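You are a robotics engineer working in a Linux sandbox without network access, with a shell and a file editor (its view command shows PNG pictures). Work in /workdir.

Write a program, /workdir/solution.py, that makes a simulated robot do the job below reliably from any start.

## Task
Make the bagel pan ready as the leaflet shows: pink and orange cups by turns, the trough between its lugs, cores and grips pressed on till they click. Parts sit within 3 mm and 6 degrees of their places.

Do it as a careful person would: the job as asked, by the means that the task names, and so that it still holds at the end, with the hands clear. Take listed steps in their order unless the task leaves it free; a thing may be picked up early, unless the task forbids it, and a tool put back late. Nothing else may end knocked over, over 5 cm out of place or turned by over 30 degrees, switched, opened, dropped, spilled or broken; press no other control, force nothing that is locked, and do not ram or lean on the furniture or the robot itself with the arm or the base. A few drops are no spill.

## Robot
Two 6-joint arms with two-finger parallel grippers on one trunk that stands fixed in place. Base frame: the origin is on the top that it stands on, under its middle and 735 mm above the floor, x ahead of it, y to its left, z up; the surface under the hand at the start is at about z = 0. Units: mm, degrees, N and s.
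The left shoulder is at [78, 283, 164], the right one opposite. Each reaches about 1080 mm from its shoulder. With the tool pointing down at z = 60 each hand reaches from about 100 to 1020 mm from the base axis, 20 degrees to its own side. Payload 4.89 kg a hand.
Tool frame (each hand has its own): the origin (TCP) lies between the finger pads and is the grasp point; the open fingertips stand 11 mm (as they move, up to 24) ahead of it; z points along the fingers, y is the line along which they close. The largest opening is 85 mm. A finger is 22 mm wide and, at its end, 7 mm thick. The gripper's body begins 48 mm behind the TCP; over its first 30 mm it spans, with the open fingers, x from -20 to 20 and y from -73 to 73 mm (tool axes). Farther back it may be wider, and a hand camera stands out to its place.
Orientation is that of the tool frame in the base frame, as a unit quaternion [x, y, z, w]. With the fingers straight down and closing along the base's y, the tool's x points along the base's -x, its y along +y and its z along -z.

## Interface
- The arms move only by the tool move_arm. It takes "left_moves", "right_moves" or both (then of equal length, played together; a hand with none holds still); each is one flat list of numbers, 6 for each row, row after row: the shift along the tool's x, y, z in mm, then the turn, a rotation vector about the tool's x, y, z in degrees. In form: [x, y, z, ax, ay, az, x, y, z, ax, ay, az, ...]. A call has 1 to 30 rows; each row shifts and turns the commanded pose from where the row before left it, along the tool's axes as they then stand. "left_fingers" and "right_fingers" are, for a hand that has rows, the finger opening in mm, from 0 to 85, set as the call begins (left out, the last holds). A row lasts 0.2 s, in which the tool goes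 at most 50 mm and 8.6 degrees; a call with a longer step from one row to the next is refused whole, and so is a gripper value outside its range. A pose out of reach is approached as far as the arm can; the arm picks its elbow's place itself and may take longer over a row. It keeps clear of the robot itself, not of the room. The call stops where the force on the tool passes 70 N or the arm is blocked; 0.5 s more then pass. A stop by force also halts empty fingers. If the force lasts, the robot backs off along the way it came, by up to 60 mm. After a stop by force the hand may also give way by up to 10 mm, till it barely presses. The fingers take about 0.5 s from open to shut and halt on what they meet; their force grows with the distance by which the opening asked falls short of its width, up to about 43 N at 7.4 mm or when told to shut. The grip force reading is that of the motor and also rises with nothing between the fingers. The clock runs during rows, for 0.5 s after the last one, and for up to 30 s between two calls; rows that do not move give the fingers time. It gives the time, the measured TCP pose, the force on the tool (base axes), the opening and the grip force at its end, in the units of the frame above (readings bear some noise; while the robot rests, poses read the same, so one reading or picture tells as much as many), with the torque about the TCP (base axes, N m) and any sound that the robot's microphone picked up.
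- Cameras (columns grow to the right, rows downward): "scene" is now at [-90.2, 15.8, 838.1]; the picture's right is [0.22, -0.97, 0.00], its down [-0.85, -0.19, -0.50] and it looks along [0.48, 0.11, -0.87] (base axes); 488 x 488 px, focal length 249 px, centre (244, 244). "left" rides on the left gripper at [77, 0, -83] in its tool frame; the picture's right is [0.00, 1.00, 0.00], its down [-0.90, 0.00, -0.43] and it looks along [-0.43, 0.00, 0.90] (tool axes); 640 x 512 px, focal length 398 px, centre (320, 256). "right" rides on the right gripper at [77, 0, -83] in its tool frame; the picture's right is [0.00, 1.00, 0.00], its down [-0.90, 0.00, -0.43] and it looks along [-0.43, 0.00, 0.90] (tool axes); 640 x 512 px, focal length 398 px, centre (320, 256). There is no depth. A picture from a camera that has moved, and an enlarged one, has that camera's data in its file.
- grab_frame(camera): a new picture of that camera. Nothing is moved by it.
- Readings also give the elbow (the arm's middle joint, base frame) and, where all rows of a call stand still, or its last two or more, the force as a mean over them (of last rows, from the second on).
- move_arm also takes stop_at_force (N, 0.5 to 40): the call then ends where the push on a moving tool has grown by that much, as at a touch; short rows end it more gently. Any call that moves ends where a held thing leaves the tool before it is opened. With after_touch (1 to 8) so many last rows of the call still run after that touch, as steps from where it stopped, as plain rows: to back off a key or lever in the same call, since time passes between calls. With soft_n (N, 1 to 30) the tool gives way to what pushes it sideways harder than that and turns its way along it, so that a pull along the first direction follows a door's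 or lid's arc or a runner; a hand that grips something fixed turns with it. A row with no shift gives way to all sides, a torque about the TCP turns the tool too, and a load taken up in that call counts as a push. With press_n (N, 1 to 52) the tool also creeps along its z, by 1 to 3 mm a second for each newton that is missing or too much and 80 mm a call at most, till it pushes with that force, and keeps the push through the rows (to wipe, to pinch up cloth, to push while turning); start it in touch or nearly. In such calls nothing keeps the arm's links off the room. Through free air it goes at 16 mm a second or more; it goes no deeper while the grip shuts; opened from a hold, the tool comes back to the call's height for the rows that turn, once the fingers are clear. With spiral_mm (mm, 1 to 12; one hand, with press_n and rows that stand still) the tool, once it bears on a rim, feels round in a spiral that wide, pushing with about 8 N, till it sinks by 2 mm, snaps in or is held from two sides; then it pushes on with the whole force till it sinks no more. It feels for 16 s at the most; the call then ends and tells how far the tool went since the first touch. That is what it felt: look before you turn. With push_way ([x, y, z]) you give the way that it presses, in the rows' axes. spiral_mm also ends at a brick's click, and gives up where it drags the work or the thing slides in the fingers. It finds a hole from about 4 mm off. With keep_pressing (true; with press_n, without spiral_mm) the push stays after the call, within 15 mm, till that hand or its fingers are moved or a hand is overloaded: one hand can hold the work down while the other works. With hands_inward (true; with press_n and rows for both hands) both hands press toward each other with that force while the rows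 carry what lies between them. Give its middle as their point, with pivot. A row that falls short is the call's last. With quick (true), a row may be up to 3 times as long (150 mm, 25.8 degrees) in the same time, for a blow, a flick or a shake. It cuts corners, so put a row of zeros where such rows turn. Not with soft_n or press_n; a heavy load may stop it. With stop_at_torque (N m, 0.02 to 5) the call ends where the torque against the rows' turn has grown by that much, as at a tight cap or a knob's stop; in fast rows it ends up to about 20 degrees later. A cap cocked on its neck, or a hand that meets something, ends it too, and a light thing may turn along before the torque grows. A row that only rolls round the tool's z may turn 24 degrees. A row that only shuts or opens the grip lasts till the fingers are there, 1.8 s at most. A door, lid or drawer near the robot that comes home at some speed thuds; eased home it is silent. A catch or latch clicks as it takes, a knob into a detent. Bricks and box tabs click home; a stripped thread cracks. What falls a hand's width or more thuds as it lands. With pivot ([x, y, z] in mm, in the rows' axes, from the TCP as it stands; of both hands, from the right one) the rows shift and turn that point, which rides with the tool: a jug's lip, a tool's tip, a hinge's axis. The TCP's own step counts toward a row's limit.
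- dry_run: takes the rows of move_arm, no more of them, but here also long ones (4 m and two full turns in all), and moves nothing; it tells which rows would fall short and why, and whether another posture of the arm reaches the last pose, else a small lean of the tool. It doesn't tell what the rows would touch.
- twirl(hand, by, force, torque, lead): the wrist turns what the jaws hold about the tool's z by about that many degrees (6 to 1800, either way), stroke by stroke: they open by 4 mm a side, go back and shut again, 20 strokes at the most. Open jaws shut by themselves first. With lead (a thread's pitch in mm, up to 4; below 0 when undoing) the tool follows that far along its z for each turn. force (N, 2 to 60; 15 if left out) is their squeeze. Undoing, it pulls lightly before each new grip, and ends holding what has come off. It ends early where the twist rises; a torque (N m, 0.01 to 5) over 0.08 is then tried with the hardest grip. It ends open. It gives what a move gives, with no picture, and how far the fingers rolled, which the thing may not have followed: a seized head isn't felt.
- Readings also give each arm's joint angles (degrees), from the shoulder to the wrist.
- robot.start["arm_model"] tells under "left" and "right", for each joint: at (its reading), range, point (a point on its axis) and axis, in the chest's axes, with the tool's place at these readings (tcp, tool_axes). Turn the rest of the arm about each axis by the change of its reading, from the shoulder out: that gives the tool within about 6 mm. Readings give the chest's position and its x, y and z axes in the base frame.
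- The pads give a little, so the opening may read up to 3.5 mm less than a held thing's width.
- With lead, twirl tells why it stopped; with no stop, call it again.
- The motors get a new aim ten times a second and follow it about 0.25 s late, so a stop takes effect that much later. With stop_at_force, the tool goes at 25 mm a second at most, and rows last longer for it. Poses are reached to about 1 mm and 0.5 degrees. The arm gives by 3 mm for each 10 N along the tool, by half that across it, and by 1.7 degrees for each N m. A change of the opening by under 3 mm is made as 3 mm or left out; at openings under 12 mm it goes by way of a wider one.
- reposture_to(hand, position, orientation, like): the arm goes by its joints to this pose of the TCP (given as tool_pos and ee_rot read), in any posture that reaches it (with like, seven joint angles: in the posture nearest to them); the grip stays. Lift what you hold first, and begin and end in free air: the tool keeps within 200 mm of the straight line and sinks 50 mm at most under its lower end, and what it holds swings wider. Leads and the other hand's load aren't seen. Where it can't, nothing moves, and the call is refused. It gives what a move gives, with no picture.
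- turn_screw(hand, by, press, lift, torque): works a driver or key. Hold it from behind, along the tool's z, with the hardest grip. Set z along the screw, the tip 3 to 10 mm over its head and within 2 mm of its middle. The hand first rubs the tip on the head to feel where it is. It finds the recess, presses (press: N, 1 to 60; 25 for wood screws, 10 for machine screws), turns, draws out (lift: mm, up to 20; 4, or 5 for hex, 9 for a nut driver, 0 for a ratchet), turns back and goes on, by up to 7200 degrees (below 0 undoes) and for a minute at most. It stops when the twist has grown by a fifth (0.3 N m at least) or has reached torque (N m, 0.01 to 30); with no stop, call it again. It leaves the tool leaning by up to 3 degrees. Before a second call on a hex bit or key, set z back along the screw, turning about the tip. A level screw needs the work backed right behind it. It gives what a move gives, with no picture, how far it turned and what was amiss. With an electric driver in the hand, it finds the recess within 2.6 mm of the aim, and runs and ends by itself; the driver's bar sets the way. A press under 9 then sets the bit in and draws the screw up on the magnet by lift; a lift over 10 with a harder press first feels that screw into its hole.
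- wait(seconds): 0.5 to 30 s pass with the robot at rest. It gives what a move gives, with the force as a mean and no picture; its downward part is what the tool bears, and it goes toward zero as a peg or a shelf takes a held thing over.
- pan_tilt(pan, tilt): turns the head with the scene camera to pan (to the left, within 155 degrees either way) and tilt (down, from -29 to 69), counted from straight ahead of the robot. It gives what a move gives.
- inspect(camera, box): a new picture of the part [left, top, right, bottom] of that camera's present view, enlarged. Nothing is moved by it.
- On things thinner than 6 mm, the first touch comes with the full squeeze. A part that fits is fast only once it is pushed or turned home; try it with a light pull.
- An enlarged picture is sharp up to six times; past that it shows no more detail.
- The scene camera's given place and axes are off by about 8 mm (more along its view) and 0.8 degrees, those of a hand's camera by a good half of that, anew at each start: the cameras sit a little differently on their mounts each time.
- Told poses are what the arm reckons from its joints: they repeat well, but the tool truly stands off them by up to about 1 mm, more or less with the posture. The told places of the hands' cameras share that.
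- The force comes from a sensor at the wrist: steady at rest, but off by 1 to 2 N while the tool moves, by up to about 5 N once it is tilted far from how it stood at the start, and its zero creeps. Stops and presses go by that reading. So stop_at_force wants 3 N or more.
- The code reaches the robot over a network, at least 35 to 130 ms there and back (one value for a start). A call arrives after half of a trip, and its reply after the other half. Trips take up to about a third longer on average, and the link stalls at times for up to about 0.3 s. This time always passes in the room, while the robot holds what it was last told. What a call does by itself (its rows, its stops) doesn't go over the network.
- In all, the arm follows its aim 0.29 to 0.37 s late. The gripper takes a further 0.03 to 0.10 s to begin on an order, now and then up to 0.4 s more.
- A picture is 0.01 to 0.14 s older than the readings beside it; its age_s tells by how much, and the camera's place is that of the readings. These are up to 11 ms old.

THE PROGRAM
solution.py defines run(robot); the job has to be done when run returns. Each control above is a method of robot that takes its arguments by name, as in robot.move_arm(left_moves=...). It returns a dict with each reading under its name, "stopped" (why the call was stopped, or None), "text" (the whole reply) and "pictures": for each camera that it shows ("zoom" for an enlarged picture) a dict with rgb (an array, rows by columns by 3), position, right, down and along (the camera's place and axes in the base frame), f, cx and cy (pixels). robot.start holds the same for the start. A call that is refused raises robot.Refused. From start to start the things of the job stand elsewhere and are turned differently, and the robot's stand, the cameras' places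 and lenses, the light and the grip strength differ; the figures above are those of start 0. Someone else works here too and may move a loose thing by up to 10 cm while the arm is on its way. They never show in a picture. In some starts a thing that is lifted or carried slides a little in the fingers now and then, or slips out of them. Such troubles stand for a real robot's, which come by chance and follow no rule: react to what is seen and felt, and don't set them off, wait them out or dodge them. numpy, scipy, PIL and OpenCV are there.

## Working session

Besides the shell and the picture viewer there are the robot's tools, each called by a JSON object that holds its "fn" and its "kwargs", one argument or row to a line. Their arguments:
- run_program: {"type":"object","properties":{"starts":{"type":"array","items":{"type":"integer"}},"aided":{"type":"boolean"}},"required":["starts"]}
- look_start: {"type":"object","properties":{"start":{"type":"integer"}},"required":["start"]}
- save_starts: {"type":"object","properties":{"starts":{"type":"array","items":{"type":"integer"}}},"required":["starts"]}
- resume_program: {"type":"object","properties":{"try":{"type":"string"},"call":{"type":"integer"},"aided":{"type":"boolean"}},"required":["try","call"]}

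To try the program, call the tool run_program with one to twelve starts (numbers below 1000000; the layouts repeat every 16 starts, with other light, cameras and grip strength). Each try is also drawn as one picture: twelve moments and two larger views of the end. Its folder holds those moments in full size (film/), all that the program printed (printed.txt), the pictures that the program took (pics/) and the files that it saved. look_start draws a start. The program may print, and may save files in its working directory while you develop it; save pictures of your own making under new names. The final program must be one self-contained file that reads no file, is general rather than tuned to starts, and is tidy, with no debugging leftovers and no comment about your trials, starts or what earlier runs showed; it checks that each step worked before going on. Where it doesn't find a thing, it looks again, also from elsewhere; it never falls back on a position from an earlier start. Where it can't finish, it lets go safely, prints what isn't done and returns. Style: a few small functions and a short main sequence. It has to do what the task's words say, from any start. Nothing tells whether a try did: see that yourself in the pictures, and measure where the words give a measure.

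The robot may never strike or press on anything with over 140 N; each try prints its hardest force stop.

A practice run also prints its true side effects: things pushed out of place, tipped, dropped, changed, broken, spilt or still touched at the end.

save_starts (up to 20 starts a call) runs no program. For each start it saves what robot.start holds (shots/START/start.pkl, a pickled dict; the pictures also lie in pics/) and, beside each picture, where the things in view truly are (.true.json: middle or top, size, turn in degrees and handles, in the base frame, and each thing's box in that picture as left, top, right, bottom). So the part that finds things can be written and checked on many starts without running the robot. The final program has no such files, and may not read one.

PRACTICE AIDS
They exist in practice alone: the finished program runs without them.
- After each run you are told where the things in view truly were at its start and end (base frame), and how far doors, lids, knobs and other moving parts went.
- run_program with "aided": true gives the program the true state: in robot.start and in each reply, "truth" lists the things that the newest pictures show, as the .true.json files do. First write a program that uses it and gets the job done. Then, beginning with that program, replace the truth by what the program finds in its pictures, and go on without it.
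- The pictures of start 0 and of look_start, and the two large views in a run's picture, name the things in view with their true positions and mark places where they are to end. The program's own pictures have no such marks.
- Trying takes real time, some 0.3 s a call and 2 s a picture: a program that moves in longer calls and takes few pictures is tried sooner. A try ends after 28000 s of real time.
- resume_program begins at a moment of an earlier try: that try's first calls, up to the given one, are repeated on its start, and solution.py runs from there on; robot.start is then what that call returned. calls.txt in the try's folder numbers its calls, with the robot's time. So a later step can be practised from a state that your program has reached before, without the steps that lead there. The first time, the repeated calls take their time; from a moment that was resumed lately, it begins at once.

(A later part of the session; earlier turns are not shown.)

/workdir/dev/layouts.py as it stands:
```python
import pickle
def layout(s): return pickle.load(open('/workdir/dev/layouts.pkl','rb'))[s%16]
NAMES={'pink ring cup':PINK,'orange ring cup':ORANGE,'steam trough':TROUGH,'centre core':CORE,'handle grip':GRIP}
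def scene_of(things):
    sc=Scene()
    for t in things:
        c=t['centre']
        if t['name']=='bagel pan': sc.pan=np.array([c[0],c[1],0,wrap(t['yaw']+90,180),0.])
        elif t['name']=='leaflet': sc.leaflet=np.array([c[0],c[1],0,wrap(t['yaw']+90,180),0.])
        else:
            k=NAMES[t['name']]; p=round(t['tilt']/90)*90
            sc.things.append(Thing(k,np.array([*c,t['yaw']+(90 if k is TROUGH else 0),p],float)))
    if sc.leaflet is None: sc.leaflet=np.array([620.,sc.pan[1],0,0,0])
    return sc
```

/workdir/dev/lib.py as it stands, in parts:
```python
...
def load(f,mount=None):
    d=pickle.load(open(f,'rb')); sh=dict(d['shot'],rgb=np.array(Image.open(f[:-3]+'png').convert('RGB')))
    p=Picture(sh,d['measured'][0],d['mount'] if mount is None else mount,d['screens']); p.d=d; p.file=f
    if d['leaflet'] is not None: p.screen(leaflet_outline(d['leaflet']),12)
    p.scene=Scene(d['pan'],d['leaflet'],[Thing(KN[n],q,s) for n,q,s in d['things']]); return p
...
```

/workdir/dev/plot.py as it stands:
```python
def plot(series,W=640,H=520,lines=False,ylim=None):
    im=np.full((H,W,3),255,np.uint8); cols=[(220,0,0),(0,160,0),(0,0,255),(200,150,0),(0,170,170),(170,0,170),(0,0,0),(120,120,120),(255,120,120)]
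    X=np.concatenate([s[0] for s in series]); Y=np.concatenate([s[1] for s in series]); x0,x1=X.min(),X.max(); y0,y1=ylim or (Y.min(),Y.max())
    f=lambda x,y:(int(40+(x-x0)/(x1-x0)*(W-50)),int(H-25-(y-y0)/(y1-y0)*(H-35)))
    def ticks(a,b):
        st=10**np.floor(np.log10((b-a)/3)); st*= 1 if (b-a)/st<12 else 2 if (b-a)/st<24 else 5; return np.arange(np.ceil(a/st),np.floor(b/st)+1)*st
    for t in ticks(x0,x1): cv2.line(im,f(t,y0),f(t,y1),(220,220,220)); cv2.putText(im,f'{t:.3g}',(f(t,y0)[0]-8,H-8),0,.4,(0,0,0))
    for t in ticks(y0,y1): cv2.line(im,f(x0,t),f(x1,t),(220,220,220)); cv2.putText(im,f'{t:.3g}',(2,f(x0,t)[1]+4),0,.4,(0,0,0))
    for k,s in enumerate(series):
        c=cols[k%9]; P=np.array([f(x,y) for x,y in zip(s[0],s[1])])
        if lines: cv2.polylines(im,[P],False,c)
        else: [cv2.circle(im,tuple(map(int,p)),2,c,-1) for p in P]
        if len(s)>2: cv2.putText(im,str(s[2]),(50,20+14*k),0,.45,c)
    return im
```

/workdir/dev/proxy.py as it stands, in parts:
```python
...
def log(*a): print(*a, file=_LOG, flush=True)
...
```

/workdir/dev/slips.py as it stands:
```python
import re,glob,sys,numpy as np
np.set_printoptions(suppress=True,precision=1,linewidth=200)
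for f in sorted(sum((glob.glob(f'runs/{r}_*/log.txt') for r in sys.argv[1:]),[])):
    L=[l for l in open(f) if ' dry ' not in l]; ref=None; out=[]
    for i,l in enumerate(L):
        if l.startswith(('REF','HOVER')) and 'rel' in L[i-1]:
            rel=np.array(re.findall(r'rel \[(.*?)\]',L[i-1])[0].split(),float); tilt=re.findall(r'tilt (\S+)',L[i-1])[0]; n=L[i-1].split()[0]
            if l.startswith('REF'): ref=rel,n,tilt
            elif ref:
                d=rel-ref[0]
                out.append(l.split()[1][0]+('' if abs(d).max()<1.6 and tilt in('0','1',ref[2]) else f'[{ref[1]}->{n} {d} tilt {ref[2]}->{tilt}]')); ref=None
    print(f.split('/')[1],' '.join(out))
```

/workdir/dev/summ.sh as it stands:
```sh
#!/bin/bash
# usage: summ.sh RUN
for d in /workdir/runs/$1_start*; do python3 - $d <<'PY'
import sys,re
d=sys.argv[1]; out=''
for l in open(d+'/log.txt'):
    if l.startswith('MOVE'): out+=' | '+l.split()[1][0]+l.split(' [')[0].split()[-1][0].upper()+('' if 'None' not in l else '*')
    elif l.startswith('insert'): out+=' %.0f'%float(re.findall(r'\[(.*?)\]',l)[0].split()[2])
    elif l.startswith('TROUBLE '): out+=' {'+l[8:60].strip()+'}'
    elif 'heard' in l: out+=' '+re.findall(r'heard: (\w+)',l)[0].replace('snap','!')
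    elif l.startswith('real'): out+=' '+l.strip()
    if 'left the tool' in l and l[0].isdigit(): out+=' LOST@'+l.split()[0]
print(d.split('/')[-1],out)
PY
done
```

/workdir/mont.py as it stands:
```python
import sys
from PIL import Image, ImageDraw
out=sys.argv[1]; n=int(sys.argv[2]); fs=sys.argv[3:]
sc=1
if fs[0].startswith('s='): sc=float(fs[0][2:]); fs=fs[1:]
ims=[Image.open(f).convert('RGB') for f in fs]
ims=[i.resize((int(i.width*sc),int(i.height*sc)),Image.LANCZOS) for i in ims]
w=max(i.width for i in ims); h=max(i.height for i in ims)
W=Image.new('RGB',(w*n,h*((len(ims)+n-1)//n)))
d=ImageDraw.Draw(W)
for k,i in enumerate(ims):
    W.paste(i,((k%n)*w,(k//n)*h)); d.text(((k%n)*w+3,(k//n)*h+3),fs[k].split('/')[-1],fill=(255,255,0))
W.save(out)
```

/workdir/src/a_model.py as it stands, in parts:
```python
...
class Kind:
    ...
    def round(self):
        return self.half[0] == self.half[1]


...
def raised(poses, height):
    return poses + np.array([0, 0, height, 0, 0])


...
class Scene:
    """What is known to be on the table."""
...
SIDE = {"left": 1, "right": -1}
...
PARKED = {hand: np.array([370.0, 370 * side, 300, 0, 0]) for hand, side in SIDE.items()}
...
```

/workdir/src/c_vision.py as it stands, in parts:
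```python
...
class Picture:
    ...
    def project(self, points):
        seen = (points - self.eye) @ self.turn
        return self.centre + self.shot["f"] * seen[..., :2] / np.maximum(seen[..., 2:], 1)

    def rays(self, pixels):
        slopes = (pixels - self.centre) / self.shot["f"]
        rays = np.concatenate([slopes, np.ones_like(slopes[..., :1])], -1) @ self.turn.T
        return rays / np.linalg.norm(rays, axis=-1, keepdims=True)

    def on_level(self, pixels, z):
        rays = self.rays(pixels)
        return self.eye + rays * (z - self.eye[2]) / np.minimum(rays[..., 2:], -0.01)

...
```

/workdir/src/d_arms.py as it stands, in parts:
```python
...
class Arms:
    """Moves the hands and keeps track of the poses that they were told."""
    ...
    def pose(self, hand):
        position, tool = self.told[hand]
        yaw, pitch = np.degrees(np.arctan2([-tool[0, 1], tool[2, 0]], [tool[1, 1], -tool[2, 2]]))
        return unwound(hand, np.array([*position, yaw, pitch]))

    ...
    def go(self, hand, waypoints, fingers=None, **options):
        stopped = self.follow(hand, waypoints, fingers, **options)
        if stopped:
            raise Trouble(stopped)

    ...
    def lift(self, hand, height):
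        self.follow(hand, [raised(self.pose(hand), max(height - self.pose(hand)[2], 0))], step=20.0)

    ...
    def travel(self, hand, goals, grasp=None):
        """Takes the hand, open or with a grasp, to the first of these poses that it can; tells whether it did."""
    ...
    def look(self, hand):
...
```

```bash
cd /workdir; dev/summ.sh 019; python3 dev/slips.py 019; cat > dev/lg.sh <<'EOF'
#!/bin/bash
# lg.sh RUN_START FROM TO
awk -v a=$2 -v b=$3 '$1 ~ /^[0-9]+$/ {n=$1} n>=a && n<=b' /workdir/runs/$1/log.txt | sed -E "s/ +/ /g; s/\[ /[/g; s/np.float64//g; s/; the commanded pose.*//; s/the force on the tool changed by as much as was asked/touch/; s/\((left|right) hand\)//; s/'(left|right)_fingers'/f/; s/'stop_at_force'/stop/" | cut -c1-${4:-170}
EOF
chmod +x dev/lg.sh; grep -n "blocked\|fell short\|TROUBLE" runs/019_start{5,8,9}/log.txt | cut -c1-110
```

```text
019_start2  | tR -0 | pL -0 | pL -0 | pL 0 | oL -0 | oL 0 | oL 0 | cR 1 ! | cR 3 ! | cR 1 ! | cR 1 ! | cR 1 ! | cR* | cR 1 ! | gR 1 ! | gR* | gL* | gR* | gL 1 ! real 963 cpu 41
019_start3  | tR 0 | pL 0 | pL 0 | pL -0 | oL 16 -2 | oL -0 | oL 23 23 22 21 21 20 20 19 18 18 8 -4 | cR 2 ! | cR 2 ! | cR* | cR 2 ! | cR* | cR 1 ! | cR* | cR* | cR 1 ! | cR* | cR* | cR 2 ! | gR 1 ! | gL 1 ! real 1225 cpu 49
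019_start4 
019_start5  | tR 2 | pL {the pink cup is not where it was} | pL 0 | pL 0 {the arm fell short} {stopped in row 10 (right hand): the arm was blocked} {stopped in row 3 (right hand): the arm was blocked (} | oL 16 -0 | oL -0 | oL -0 | cR 2 ! | cR 1 ! | cR 1 ! | cR 1 ! | cR {the fingers did not get hold of the core} | cR 2 ! | cR* | cR 1 ! | gR 1 ! | gR 6 ! real 830 cpu 34
019_start8  | tR 7 6 -0 | pL LOST@96 {a part could not be carried to its place} | pL 0 | pL -0 | pL -0 | oL -0 | oL -0 | oL -0 | cR 1 ! | cR 1 ! | cR 2 ! | cR 1 ! | cR 1 ! | cL* | cR 1 ! | gR 1 ! | gR* {stopped in row 16 (right hand): the arm was blocked} {stopped in row 3 (right hand): the arm was blocked (} {stopped in row 2 (right hand): the arm was blocked (} {stopped in row 2 (right hand): the arm was blocked (} real 963 cpu 45
019_start9  | tR 7 -0 | pL 14 13 -4 | pL 16 -4 | pL 6 | oL LOST@140 {a part could not be carried to its place} | oL LOST@153 {a part could not be carried to its place} | oL 14 12 {a part could not be carried to its place} | oL 0 | oL -0 | oL LOST@223 {a part could not be carried to its place} | cR 2 ! | cR 2 ! | cR 2 ! | cR 2 ! | cR* | cR -4 -4 -4 -4 -4 -4 -4 -4 {the core does not go onto its seat} | cR -4 -4 -4 -4 -4 -4 -4 -4 {the core does not go onto its seat} | cR -4 -4 -4 -4 -4 -4 -4 -4 {the core does not go onto its seat} | cR -4 -4 -4 -4 -4 -4 -4 -4 {the core does not go onto its seat} | gR 1 ! | gR* {stopped in row 15 (right hand): the arm was blocked;} {stopped in row 2 (right hand): the arm was blocked (} {stopped in row 2 (right hand): the arm was blocked;} {stopped in row 2 (right hand): the arm was blocked;} real 2022 cpu 53
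019_start2 t p[74->78 [ 2.1 -1.3  0.2] tilt 0->0] p p o o o c c c c c t c g t t t g
019_start3 t p p p o o o[203->207 [-3.6  0.3 -4.6] tilt 0->25] c c t c t c t t c t[426->430 [-0.2 -0.1  0.1] tilt 91->90] t[464->468 [-0.4  0.8 -0.4] tilt 90->3] c g g
019_start4 
019_start5 t[54->58 [0.2 0.  1.7] tilt 0->0] p p o o o c c c c c t c g g[348->352 [-0.1 -0.3  2.6] tilt 0->1]
019_start8 t p p p o o o c c c c c t c g t
019_start9 t p p p o o o c c c c t c[332->336 [-0.2  0.9  0.3] tilt 1->2] c c c g t
runs/019_start5/log.txt:58:TROUBLE the pink cup is not where it was
runs/019_start5/log.txt:109:TROUBLE the arm fell short
runs/019_start5/log.txt:110:120 t164.8 right n13 {'right_fingers': 85.0} [536.6, -371.5, 233.0] F [0.0, 0.9, 0
runs/019_start5/log.txt:111:TROUBLE stopped in row 10 (right hand): the arm was blocked (hand on something out
runs/019_start5/log.txt:112:122 t165.9 right n6 {'right_fingers': 85.0} [534.5, -376.9, 233.2] F [-0.2, 1.6, 0
runs/019_start5/log.txt:113:TROUBLE stopped in row 3 (right hand): the arm was blocked (hand on something outs
runs/019_start5/log.txt:277:TROUBLE the fingers did not get hold of the core
runs/019_start8/log.txt:86:TROUBLE0 a part could not be carried to its place
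runs/019_start8/log.txt:92:TROUBLE a part could not be carried to its place
runs/019_start8/log.txt:443:432 t629.7 right n16 {'right_fingers': 73.0} [467.8, -324.1, 86.3] F [-0.2, -1.7, 
runs/019_start8/log.txt:444:TROUBLE stopped in row 16 (right hand): the arm was blocked (hand on something out
runs/019_start8/log.txt:445:434 t631.0 right n3 {'right_fingers': 73.0} [469.8, -324.2, 86.1] F [-0.2, -1.5, 0
runs/019_start8/log.txt:446:TROUBLE stopped in row 3 (right hand): the arm was blocked (hand on something outs
runs/019_start8/log.txt:447:436 t632.2 right n3 {'right_fingers': 73.0} [468.4, -323.4, 87.9] F [-0.1, -1.6, 0
runs/019_start8/log.txt:448:TROUBLE stopped in row 2 (right hand): the arm was blocked (hand on something outs
runs/019_start8/log.txt:449:438 t633.4 right n3 {'right_fingers': 73.0} [467.2, -322.5, 89.2] F [-0.1, -1.5, 0
runs/019_start8/log.txt:450:TROUBLE stopped in row 2 (right hand): the arm was blocked (hand on something outs
runs/019_start9/log.txt:143:TROUBLE0 a part could not be carried to its place
runs/019_start9/log.txt:149:TROUBLE a part could not be carried to its place
runs/019_start9/log.txt:159:TROUBLE0 a part could not be carried to its place
runs/019_start9/log.txt:165:TROUBLE a part could not be carried to its place
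runs/019_start9/log.txt:184:TROUBLE0 a part could not be carried to its place
runs/019_start9/log.txt:190:TROUBLE a part could not be carried to its place
runs/019_start9/log.txt:243:TROUBLE0 a part could not be carried to its place
runs/019_start9/log.txt:249:TROUBLE a part could not be carried to its place
runs/019_start9/log.txt:440:TROUBLE0 the core does not go onto its seat
runs/019_start9/log.txt:451:TROUBLE the core does not go onto its seat
runs/019_start9/log.txt:534:TROUBLE0 the core does not go onto its seat
runs/019_start9/log.txt:545:TROUBLE the core does not go onto its seat
runs/019_start9/log.txt:628:TROUBLE0 the core does not go onto its seat
runs/019_start9/log.txt:639:TROUBLE the core does not go onto its seat
runs/019_start9/log.txt:722:TROUBLE0 the core does not go onto its seat
runs/019_start9/log.txt:733:TROUBLE the core does not go onto its seat
runs/019_start9/log.txt:780:701 t1099.5 right n15 {'right_fingers': 73.0} [404.0, -123.9, 78.9] F [0.7, -0.9, 
runs/019_start9/log.txt:781:TROUBLE stopped in row 15 (right hand): the arm was blocked; the commanded pose is
runs/019_start9/log.txt:782:703 t1101.8 right n2 {'right_fingers': 73.0} [391.9, -121.9, 78.7] F [0.6, -0.8, 0
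runs/019_start9/log.txt:783:TROUBLE stopped in row 2 (right hand): the arm was blocked (hand on something outs
runs/019_start9/log.txt:784:705 t1103.5 right n2 {'right_fingers': 73.0} [403.3, -124.1, 77.7] F [0.2, -0.4, 0
runs/019_start9/log.txt:785:TROUBLE stopped in row 2 (right hand): the arm was blocked; the commanded pose is 
runs/019_start9/log.txt:786:707 t1105.3 right n2 {'right_fingers': 73.0} [404.6, -123.0, 78.0] F [0.5, -0.9, 1
runs/019_start9/log.txt:787:TROUBLE stopped in row 2 (right hand): the arm was blocked; the commanded pose is 
```

```bash
cd /workdir && dev/lg.sh 019_start5 112 124 200; echo; dev/lg.sh 019_start8 420 434 200; echo; dev/lg.sh 019_start9 694 703 200; python3 mont.py pics/a.png 3 s=0.9 $(ls runs/019_start5/film/* | sed -n 4p) $(ls runs/019_start8/film/* | sed -n 12p) $(ls runs/019_start9/film/* | sed -n 12p); ls runs/019_start5/film/
```

```text
112 t155.2 right n14 {f: 85.0} [60.0, -156.0, 229.7] F [-0.4, -0.5, 0.1] w 84.7 0.0
113 look right [59.71 -156.62 229.57 74.88 25.09] pink ring cup [223.0, -137.0, 16.0] yaw -61.0 tilt 0 rel [-147.11 -151.94 166.95]
115 t158.7 right n11 {f: 85.0} [296.1, -250.4, 228.8] F [-0.6, 1.1, 0.5] w 84.7 0.0
116 look right [295.81 -250.12 229.3 -0.06 25.02] centre core [264.0, -279.0, 17.0] yaw -77.0 tilt 0 rel [-60.69 -29.85 205.26]
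118 t162.2 right n11 {f: 85.0} [565.5, -316.0, 227.1] F [-57.7, 20.9, 2.5] w 79.2 0.1
TROUBLE the arm fell short
120 t164.8 right n13 {f: 85.0} [536.6, -371.5, 233.0] F [0.0, 0.9, 0.5] w 84.7 0.1 the right wrist leant on something, up to 78 N hardest press of base, trunk or arm so far: 78 N stops so far: 1 stopp
TROUBLE stopped in row 10 : the arm was blocked (hand on something outside)
122 t165.9 right n6 {f: 85.0} [534.5, -376.9, 233.2] F [-0.2, 1.6, 0.3] w 84.7 0.1 the right wrist leant on something, up to 49 N hardest press of base, trunk or arm so far: 78 N stops so far: 2 stopp
TROUBLE stopped in row 3 : the arm was blocked (hand on something outside)
124 t168.1 right n6 {f: 85.0} [370.1, -369.8, 299.9] F [0.0, -0.8, -0.1] w 84.7 0.2 the right wrist leant on something, up to 11 N hardest press of base, trunk or arm so far: 78 N stops so far: 2

420 look right [522.31 -262.31 26.57 80.72 -0. ] handle grip [523.0, -263.0, 9.0] yaw -10.0 tilt 90 rel [0.06 -0.87 17.2 ]
REF grip [522.35 -262.1 9. -9.29 90. ] [522.23 -262.82 26.2 80.71 0. ]
421 t613.4 right n4 {} [522.0, -262.6, 79.6] F [0.4, -0.3, -0.2] w 26.0 41.0
423 t615.0 right n4 {} [469.8, -325.4, 80.2] F [0.6, -0.2, 0.2] w 26.0 40.9
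424 look right [469.94 -325.63 80.2 90. 0.07] handle grip [470.0, -326.0, 63.0] yaw 47.0 tilt 90 rel [0.53 -0.18 17.2 ]
HOVER table
425 t617.1 right n5 {} [470.3, -325.4, 46.1] F [1.1, -0.7, -0.3] w 26.0 40.3
426 t619.5 right n10 {stop: 4} [469.8, -325.4, 26.1] F [1.3, -1.3, 1.5] w 26.0 40.7 stopped in row 9 : touch
427 t621.1 right n3 {f: 33.0} [469.7, -325.4, 26.1] F [1.0, -1.1, 0.5] w 32.9 0.1
428 t622.7 right n4 {} [469.5, -325.3, 79.9] F [0.9, -0.5, 0.0] w 32.9 0.1
429 t624.5 right n3 {f: 85.0} [469.5, -325.3, 79.8] F [0.9, -0.5, -0.1] w 85.1 0.0
430 look right [469.71 -325.37 80.11 90. 0.02] handle grip [470.0, -326.0, 9.0] yaw 180.0 tilt 90 rel [0.6 -0.4 70.8]
432 t629.7 right n16 {f: 73.0} [467.8, -324.1, 86.3] F [-0.2, -1.7, 0.5] w 73.1 0.1 the right wrist leant on something, up to 44 N hardest press of base, trunk or arm so far: 43 N stops so far: 1 stop
TROUBLE stopped in row 16 : the arm was blocked (hand on something outside)
434 t631.0 right n3 {f: 73.0} [469.8, -324.2, 86.1] F [-0.2, -1.5, 0.3] w 73.1 0.0 the right wrist leant on something, up to 35 N hardest press of base, trunk or arm so far: 43 N stops so far: 2 stopp
TROUBLE stopped in row 3 : the arm was blocked (hand on something outside)

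694 t1087.3 right n5 {} [394.1, -124.7, 47.6] F [0.1, -0.6, 0.5] w 26.0 39.2
695 t1089.8 right n10 {stop: 4} [394.1, -124.8, 27.0] F [0.1, -0.6, 1.5] w 26.0 39.5 stopped in row 9 : touch
696 t1091.4 right n3 {f: 33.0} [394.1, -124.8, 27.0] F [0.0, -0.7, 0.5] w 32.8 0.1
697 t1093.0 right n4 {} [394.3, -124.7, 81.2] F [-0.3, -0.8, 0.3] w 32.8 0.1
698 t1094.7 right n3 {f: 85.0} [394.4, -124.6, 81.1] F [0.0, -0.4, 0.3] w 85.2 0.0
699 look right [394.16 -124.77 81.27 -90.16 -0.02] handle grip [394.0, -124.0, 9.0] yaw 180.0 tilt 90 rel [0.7 0.11 72.1 ]
701 t1099.5 right n15 {f: 73.0} [404.0, -123.9, 78.9] F [0.7, -0.9, 1.0] w 73.2 0.0 the right wrist leant on something, up to 100 N stops so far: 1 stopped in row 15 : the arm was blocked
TROUBLE stopped in row 15 : the arm was blocked
703 t1101.8 right n2 {f: 73.0} [391.9, -121.9, 78.7] F [0.6, -0.8, 0.9] w 73.2 0.1 the right wrist leant on something, up to 34 N stops so far: 2 stopped in row 2 : the arm was blocked (hand on someth
TROUBLE stopped in row 2 : the arm was blocked (hand on something outside)
00_0s.png
01_24s.png
02_53s.png
03_78s.png
04_103s.png
05_130s.png
06_177s.png
07_221s.png
08_275s.png
09_342s.png
10_426s.png
11_519s.png
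```

View /workdir/pics/a.png

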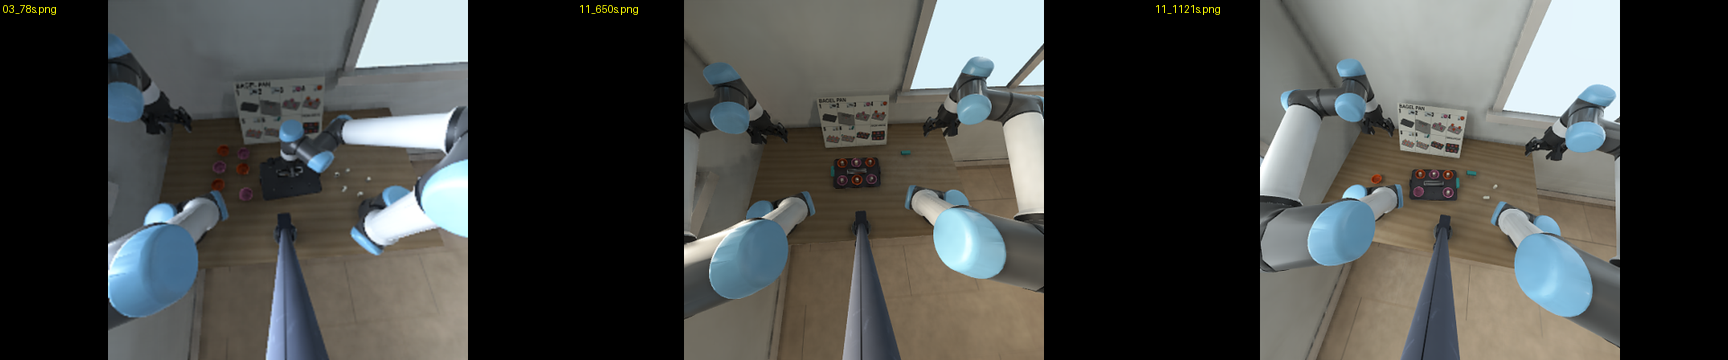

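```bash
cd /workdir && ls shots/5 shots/5/pics; python3 mont.py pics/a.png 4 $(for s in 0 1 2 3 4 5 6 7 8 9 10 11 12 13 14 15; do ls shots/$s/pics/*scene.png; done)
```

```text
shots/5:
pics
start.pkl

shots/5/pics:
000_left.json
000_left.png
000_left.true.json
000_right.json
000_right.png
000_right.true.json
000_scene.json
000_scene.png
000_scene.true.json
```

View /workdir/pics/a.png

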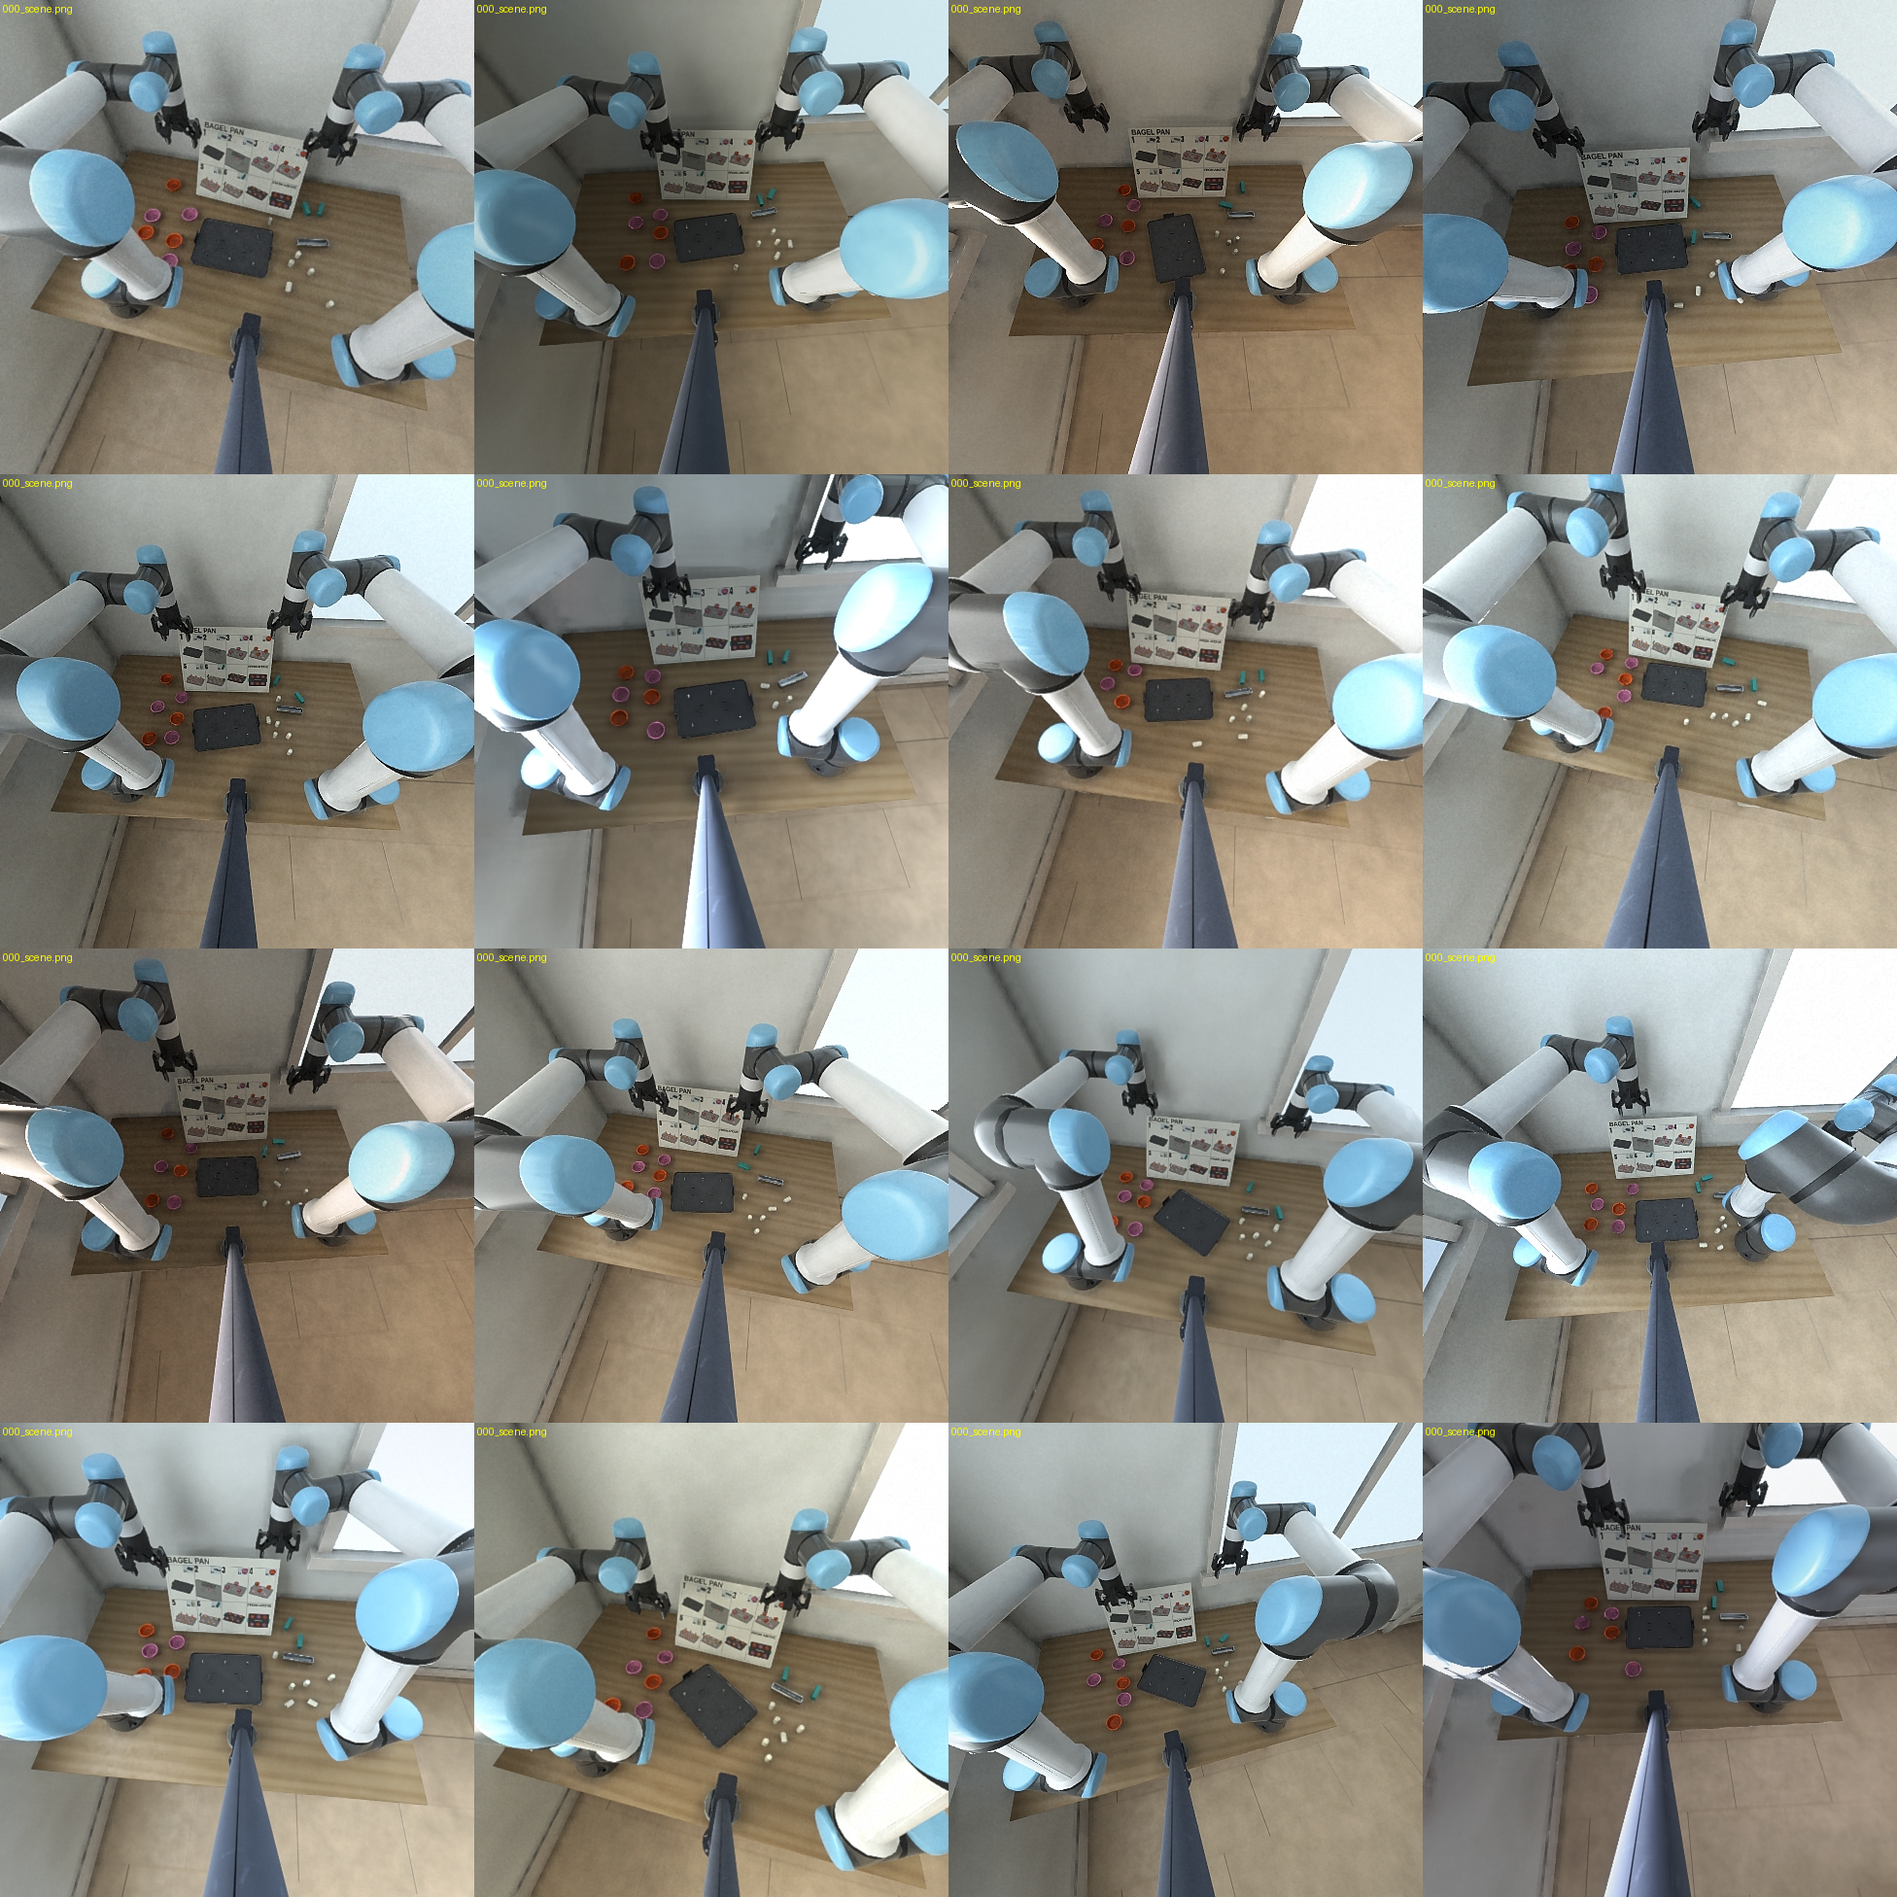

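```bash
cd /workdir && cat > dev/x_room.py <<'EOF'

def run(robot):
    scene = Scene()
    arms = Arms(robot, scene)
    for hand in SIDE:
        arms.lift(hand, 390)
    for hand in SIDE:
        arms.go(hand, [raised(PARKED[hand], 90), PARKED[hand]])
    for hand, views in (('right', [[370, -200, 330, 0, -45], [370, -350, 180, 0, -45], [400, -100, 200, -25, -45], [420, -450, 420, 20, -35]]),
                        ('left', [[370, 370, 330, 60, -35], [330, 450, 250, 90, -40], [400, 350, 330, 20, -40]])):
        for v in views:
            if arms.travel(hand, [np.array(v, float)]): arms.look(hand)
    for pan, tilt in ((-30, 35), (50, 40), (90, 45)):
        r = robot.pan_tilt(pan=pan, tilt=tilt)
        s = robot.grab_frame(camera='scene')['pictures']['scene']
        _Im.fromarray(s['rgb']).save(f'scene{pan}.png'); _pk.dump({k: v for k, v in s.items() if k != 'rgb'}, open(f'scene{pan}.pkl', 'wb'))
EOF
cat src/a_model.py src/b_plan.py src/c_vision.py src/d_arms.py src/e_job.py dev/x_room.py dev/proxy.py > solution.py
```

```text
(no output)
```

{"fn": "run_program", "kwargs": {
  "starts": [8],
  "aided": true
}}

```text
start 8: the program ran to its end; ended at 35 s after 34 calls; force stops 0; side effects: none; picture: runs/020_start8/film.png
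truly, at the start (base frame, mm): bagel pan middle [341.0, 11.0, 20.0], turned 90.0 degrees; pink ring cup middle [213.0, 252.0, 12.0], turned -69.0 degrees; orange ring cup middle [373.0, 233.0, 12.0], turned -106.0 degrees; pink ring cup middle [401.0, 325.0, 12.0], turned -92.0 degrees; orange ring cup middle [230.0, 351.0, 12.0], turned -95.0 degrees; pink ring cup middle [497.0, 188.0, 12.0], turned -91.0 degrees; orange ring cup middle [600.0, 314.0, 12.0], turned -56.0 degrees; steam trough middle [429.0, -300.0, 12.0], turned -82.0 degrees; centre core middle [282.0, -219.0, 10.0], turned 42.0 degrees; handle grip middle [463.0, -181.0, 13.0], turned -103.0 degrees; handle grip middle [523.0, -263.0, 9.0], turned 170.0 degrees; leaflet middle [644.0, 7.0, 133.0], turned -89.0 degrees
truly, at the end (base frame, mm): bagel pan middle [341.0, 11.0, 20.0], turned 90.0 degrees; pink ring cup middle [213.0, 252.0, 12.0], turned -69.0 degrees; orange ring cup middle [373.0, 233.0, 12.0], turned -106.0 degrees; pink ring cup middle [401.0, 325.0, 12.0], turned -92.0 degrees; orange ring cup middle [230.0, 351.0, 12.0], turned -95.0 degrees; pink ring cup middle [497.0, 188.0, 12.0], turned -91.0 degrees; orange ring cup middle [600.0, 314.0, 12.0], turned -56.0 degrees; steam trough middle [429.0, -300.0, 12.0], turned -82.0 degrees; centre core middle [282.0, -219.0, 10.0], turned 42.0 degrees; centre core middle [345.0, -271.0, 17.0], turned -80.0 degrees; handle grip middle [463.0, -181.0, 13.0], turned -103.0 degrees; handle grip middle [523.0, -263.0, 9.0], turned 170.0 degrees
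```

```bash
cd /workdir && ls runs/020_start8/*.png; python3 mont.py pics/a.png 3 runs/020_start8/p0*.png runs/020_start8/scene-30.png runs/020_start8/scene50.png
```

```text
runs/020_start8/film.png
runs/020_start8/p007.png
runs/020_start8/p014.png
runs/020_start8/p017.png
runs/020_start8/p022.png
runs/020_start8/p025.png
runs/020_start8/p028.png
runs/020_start8/scene-30.png
runs/020_start8/scene50.png
runs/020_start8/scene90.png
```

View /workdir/pics/a.png

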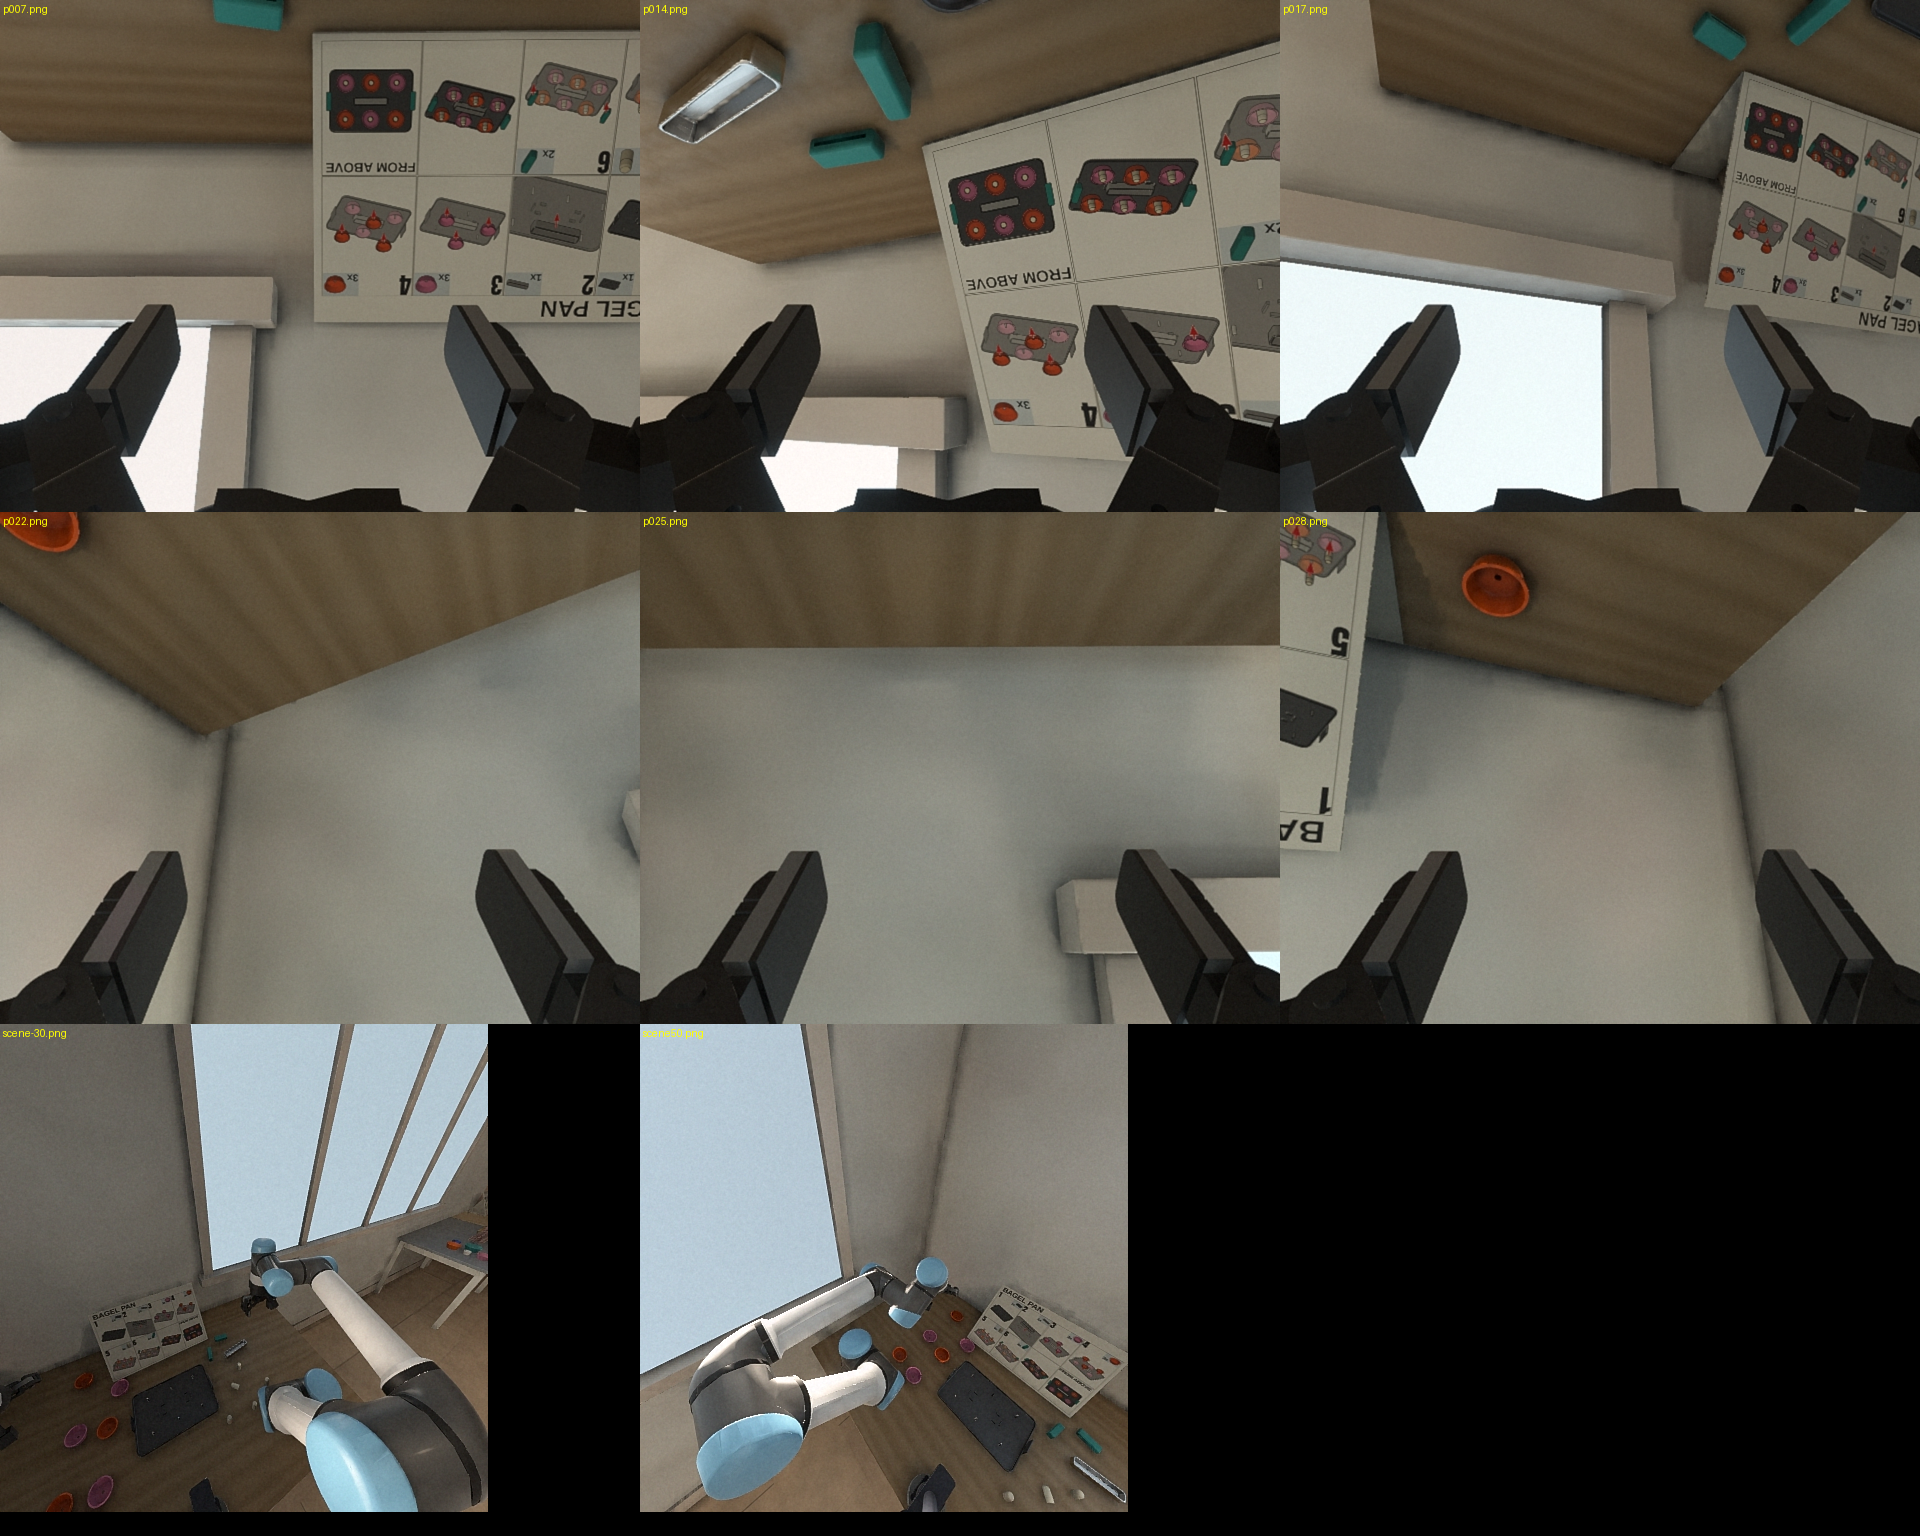

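```bash
cd /workdir && cat > dev/tri.py <<'EOF'
exec(open('/workdir/dev/lib.py').read())
P={n:load(f'runs/020_start8/p{n:03d}.pkl') for n in (7,14,17,22,25,28)}
def tri(**o):
    A=np.zeros((3,3));b=np.zeros(3)
    for k,px in o.items():
        p=P[int(k[1:])]; r=p.rays(np.array(px,float)); M=np.eye(3)-np.outer(r,r); A+=M; b+=M@p.eye
    X=np.linalg.solve(A,b); return X,[np.round(P[int(k[1:])].project(X)-px,0) for k,px in o.items()]
print('front low',tri(p7=(272,277),p14=(306,397),p17=(392,260)))
print('front up',tri(p7=(272,320),p14=(306,449),p17=(395,297)))
print('back up',tri(p7=(277,327),p14=(326,443),p17=(374,313)))
print('frame inner',tri(p7=(211,327),p14=(258,447),p17=(322,305)))
print('table corner',tri(p7=(14,141),p14=(122,264),p17=(100,87)))
print('leaflet top corner',tri(p7=(314,322),p14=(351,451),p17=(424,306)))
print('left table corner',tri(p22=(205,225),p28=(418,194)))
print('left sill low',tri(p22=(627,281),p25=(432,369)))
print('room corner',tri(p22=(232,218),p28=(441,176)), P[22].eye, P[22].rays(np.array([195.,500])),P[28].eye, P[28].rays(np.array([497.,500])))
r1=P[22].rays(np.array([195.,500]));r2=P[28].rays(np.array([497.,500]))
t=np.linalg.solve(np.c_[r1[:2],-r2[:2]],(P[28].eye-P[22].eye)[:2]); print(P[22].eye+t[0]*r1)
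print(P[25].on_level(np.array([432.,369]),150),P[25].on_level(np.array([441.,441]),200))
EOF
python3 dev/tri.py; grep -h "look" runs/019_start5/log.txt | head -3; python3 - <<'EOF'
import pickle,glob
for s in (2,3,5,8,9):
    f=sorted(glob.glob(f'/workdir/runs/019_start{s}/p*.pkl'))[-1]; print(s,pickle.load(open(f,'rb'))['leaflet'])
EOF
```

```text
front low (array([ 694.66, -254.38,  205.28]), [array([ 0., -1.]), array([-0.,  1.]), array([-0.,  1.])])
front up (array([ 696.22, -253.67,  254.61]), [array([-1., -1.]), array([1., 0.]), array([0., 1.])])
back up (array([ 749.6 , -254.32,  254.35]), [array([-2., -0.]), array([1., 1.]), array([ 0., -0.])])
frame inner (array([ 732.35, -332.3 ,  259.47]), [array([-3.,  2.]), array([ 2., -0.]), array([ 1., -2.])])
table corner (array([ 747.59, -643.23,  -12.57]), [array([0., 0.]), array([0., 0.]), array([-0., -1.])])
leaflet top corner (array([ 705.26, -207.77,  255.42]), [array([-1., -1.]), array([1., 1.]), array([0., 0.])])
left table corner (array([737.44, 640.55,   0.02]), [array([ 0., -1.]), array([0., 1.])])
left sill low (array([246.21, 640.01, 218.06]), [array([ 0., -0.]), array([-0.,  0.])])
room corner (array([687.69, 647.82,  -1.49]), [array([ 0., -1.]), array([0., 1.])]) [314.56 273.75 354.31] [0.71 0.71 0.04] [294.92 310.95 344.81] [0.75 0.65 0.12]
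[746.98 707.29 377.95]
[ 121.74 1092.64  150.  ] [-1363.15  6459.82   320.23]
7 look left [339.85 229.97 400.12   0.07 -10.03] orange ring cup [334.0, 187.0, 12.0] yaw -101.0 tilt 0 rel [ 73.69 -41.97 381.49]
10 look left [270.06 209.97 340.12   0.02  30.01] orange ring cup [334.0, 187.0, 12.0] yaw -101.0 tilt 0 rel [-219.47  -23.79  252.4 ]
15 look right [ 339.97 -229.94  400.03    0.07   -9.96] centre core [352.0, -253.0, 10.0] yaw 76.0 tilt 90 rel [ 55.04 -22.33 386.44]
2 [586.88888889  -1.11111111   0.           0.           0.        ]
3 [465.55555556  38.88888889   0.          -1.33333333   0.        ]
5 [590.         -30.           0.          -2.66666667   0.        ]
8 [641.33333333   3.33333333   0.           0.           0.        ]
9 [5.91555556e+02 1.76666667e+02 0.00000000e+00 4.44444444e-01
 0.00000000e+00]
```

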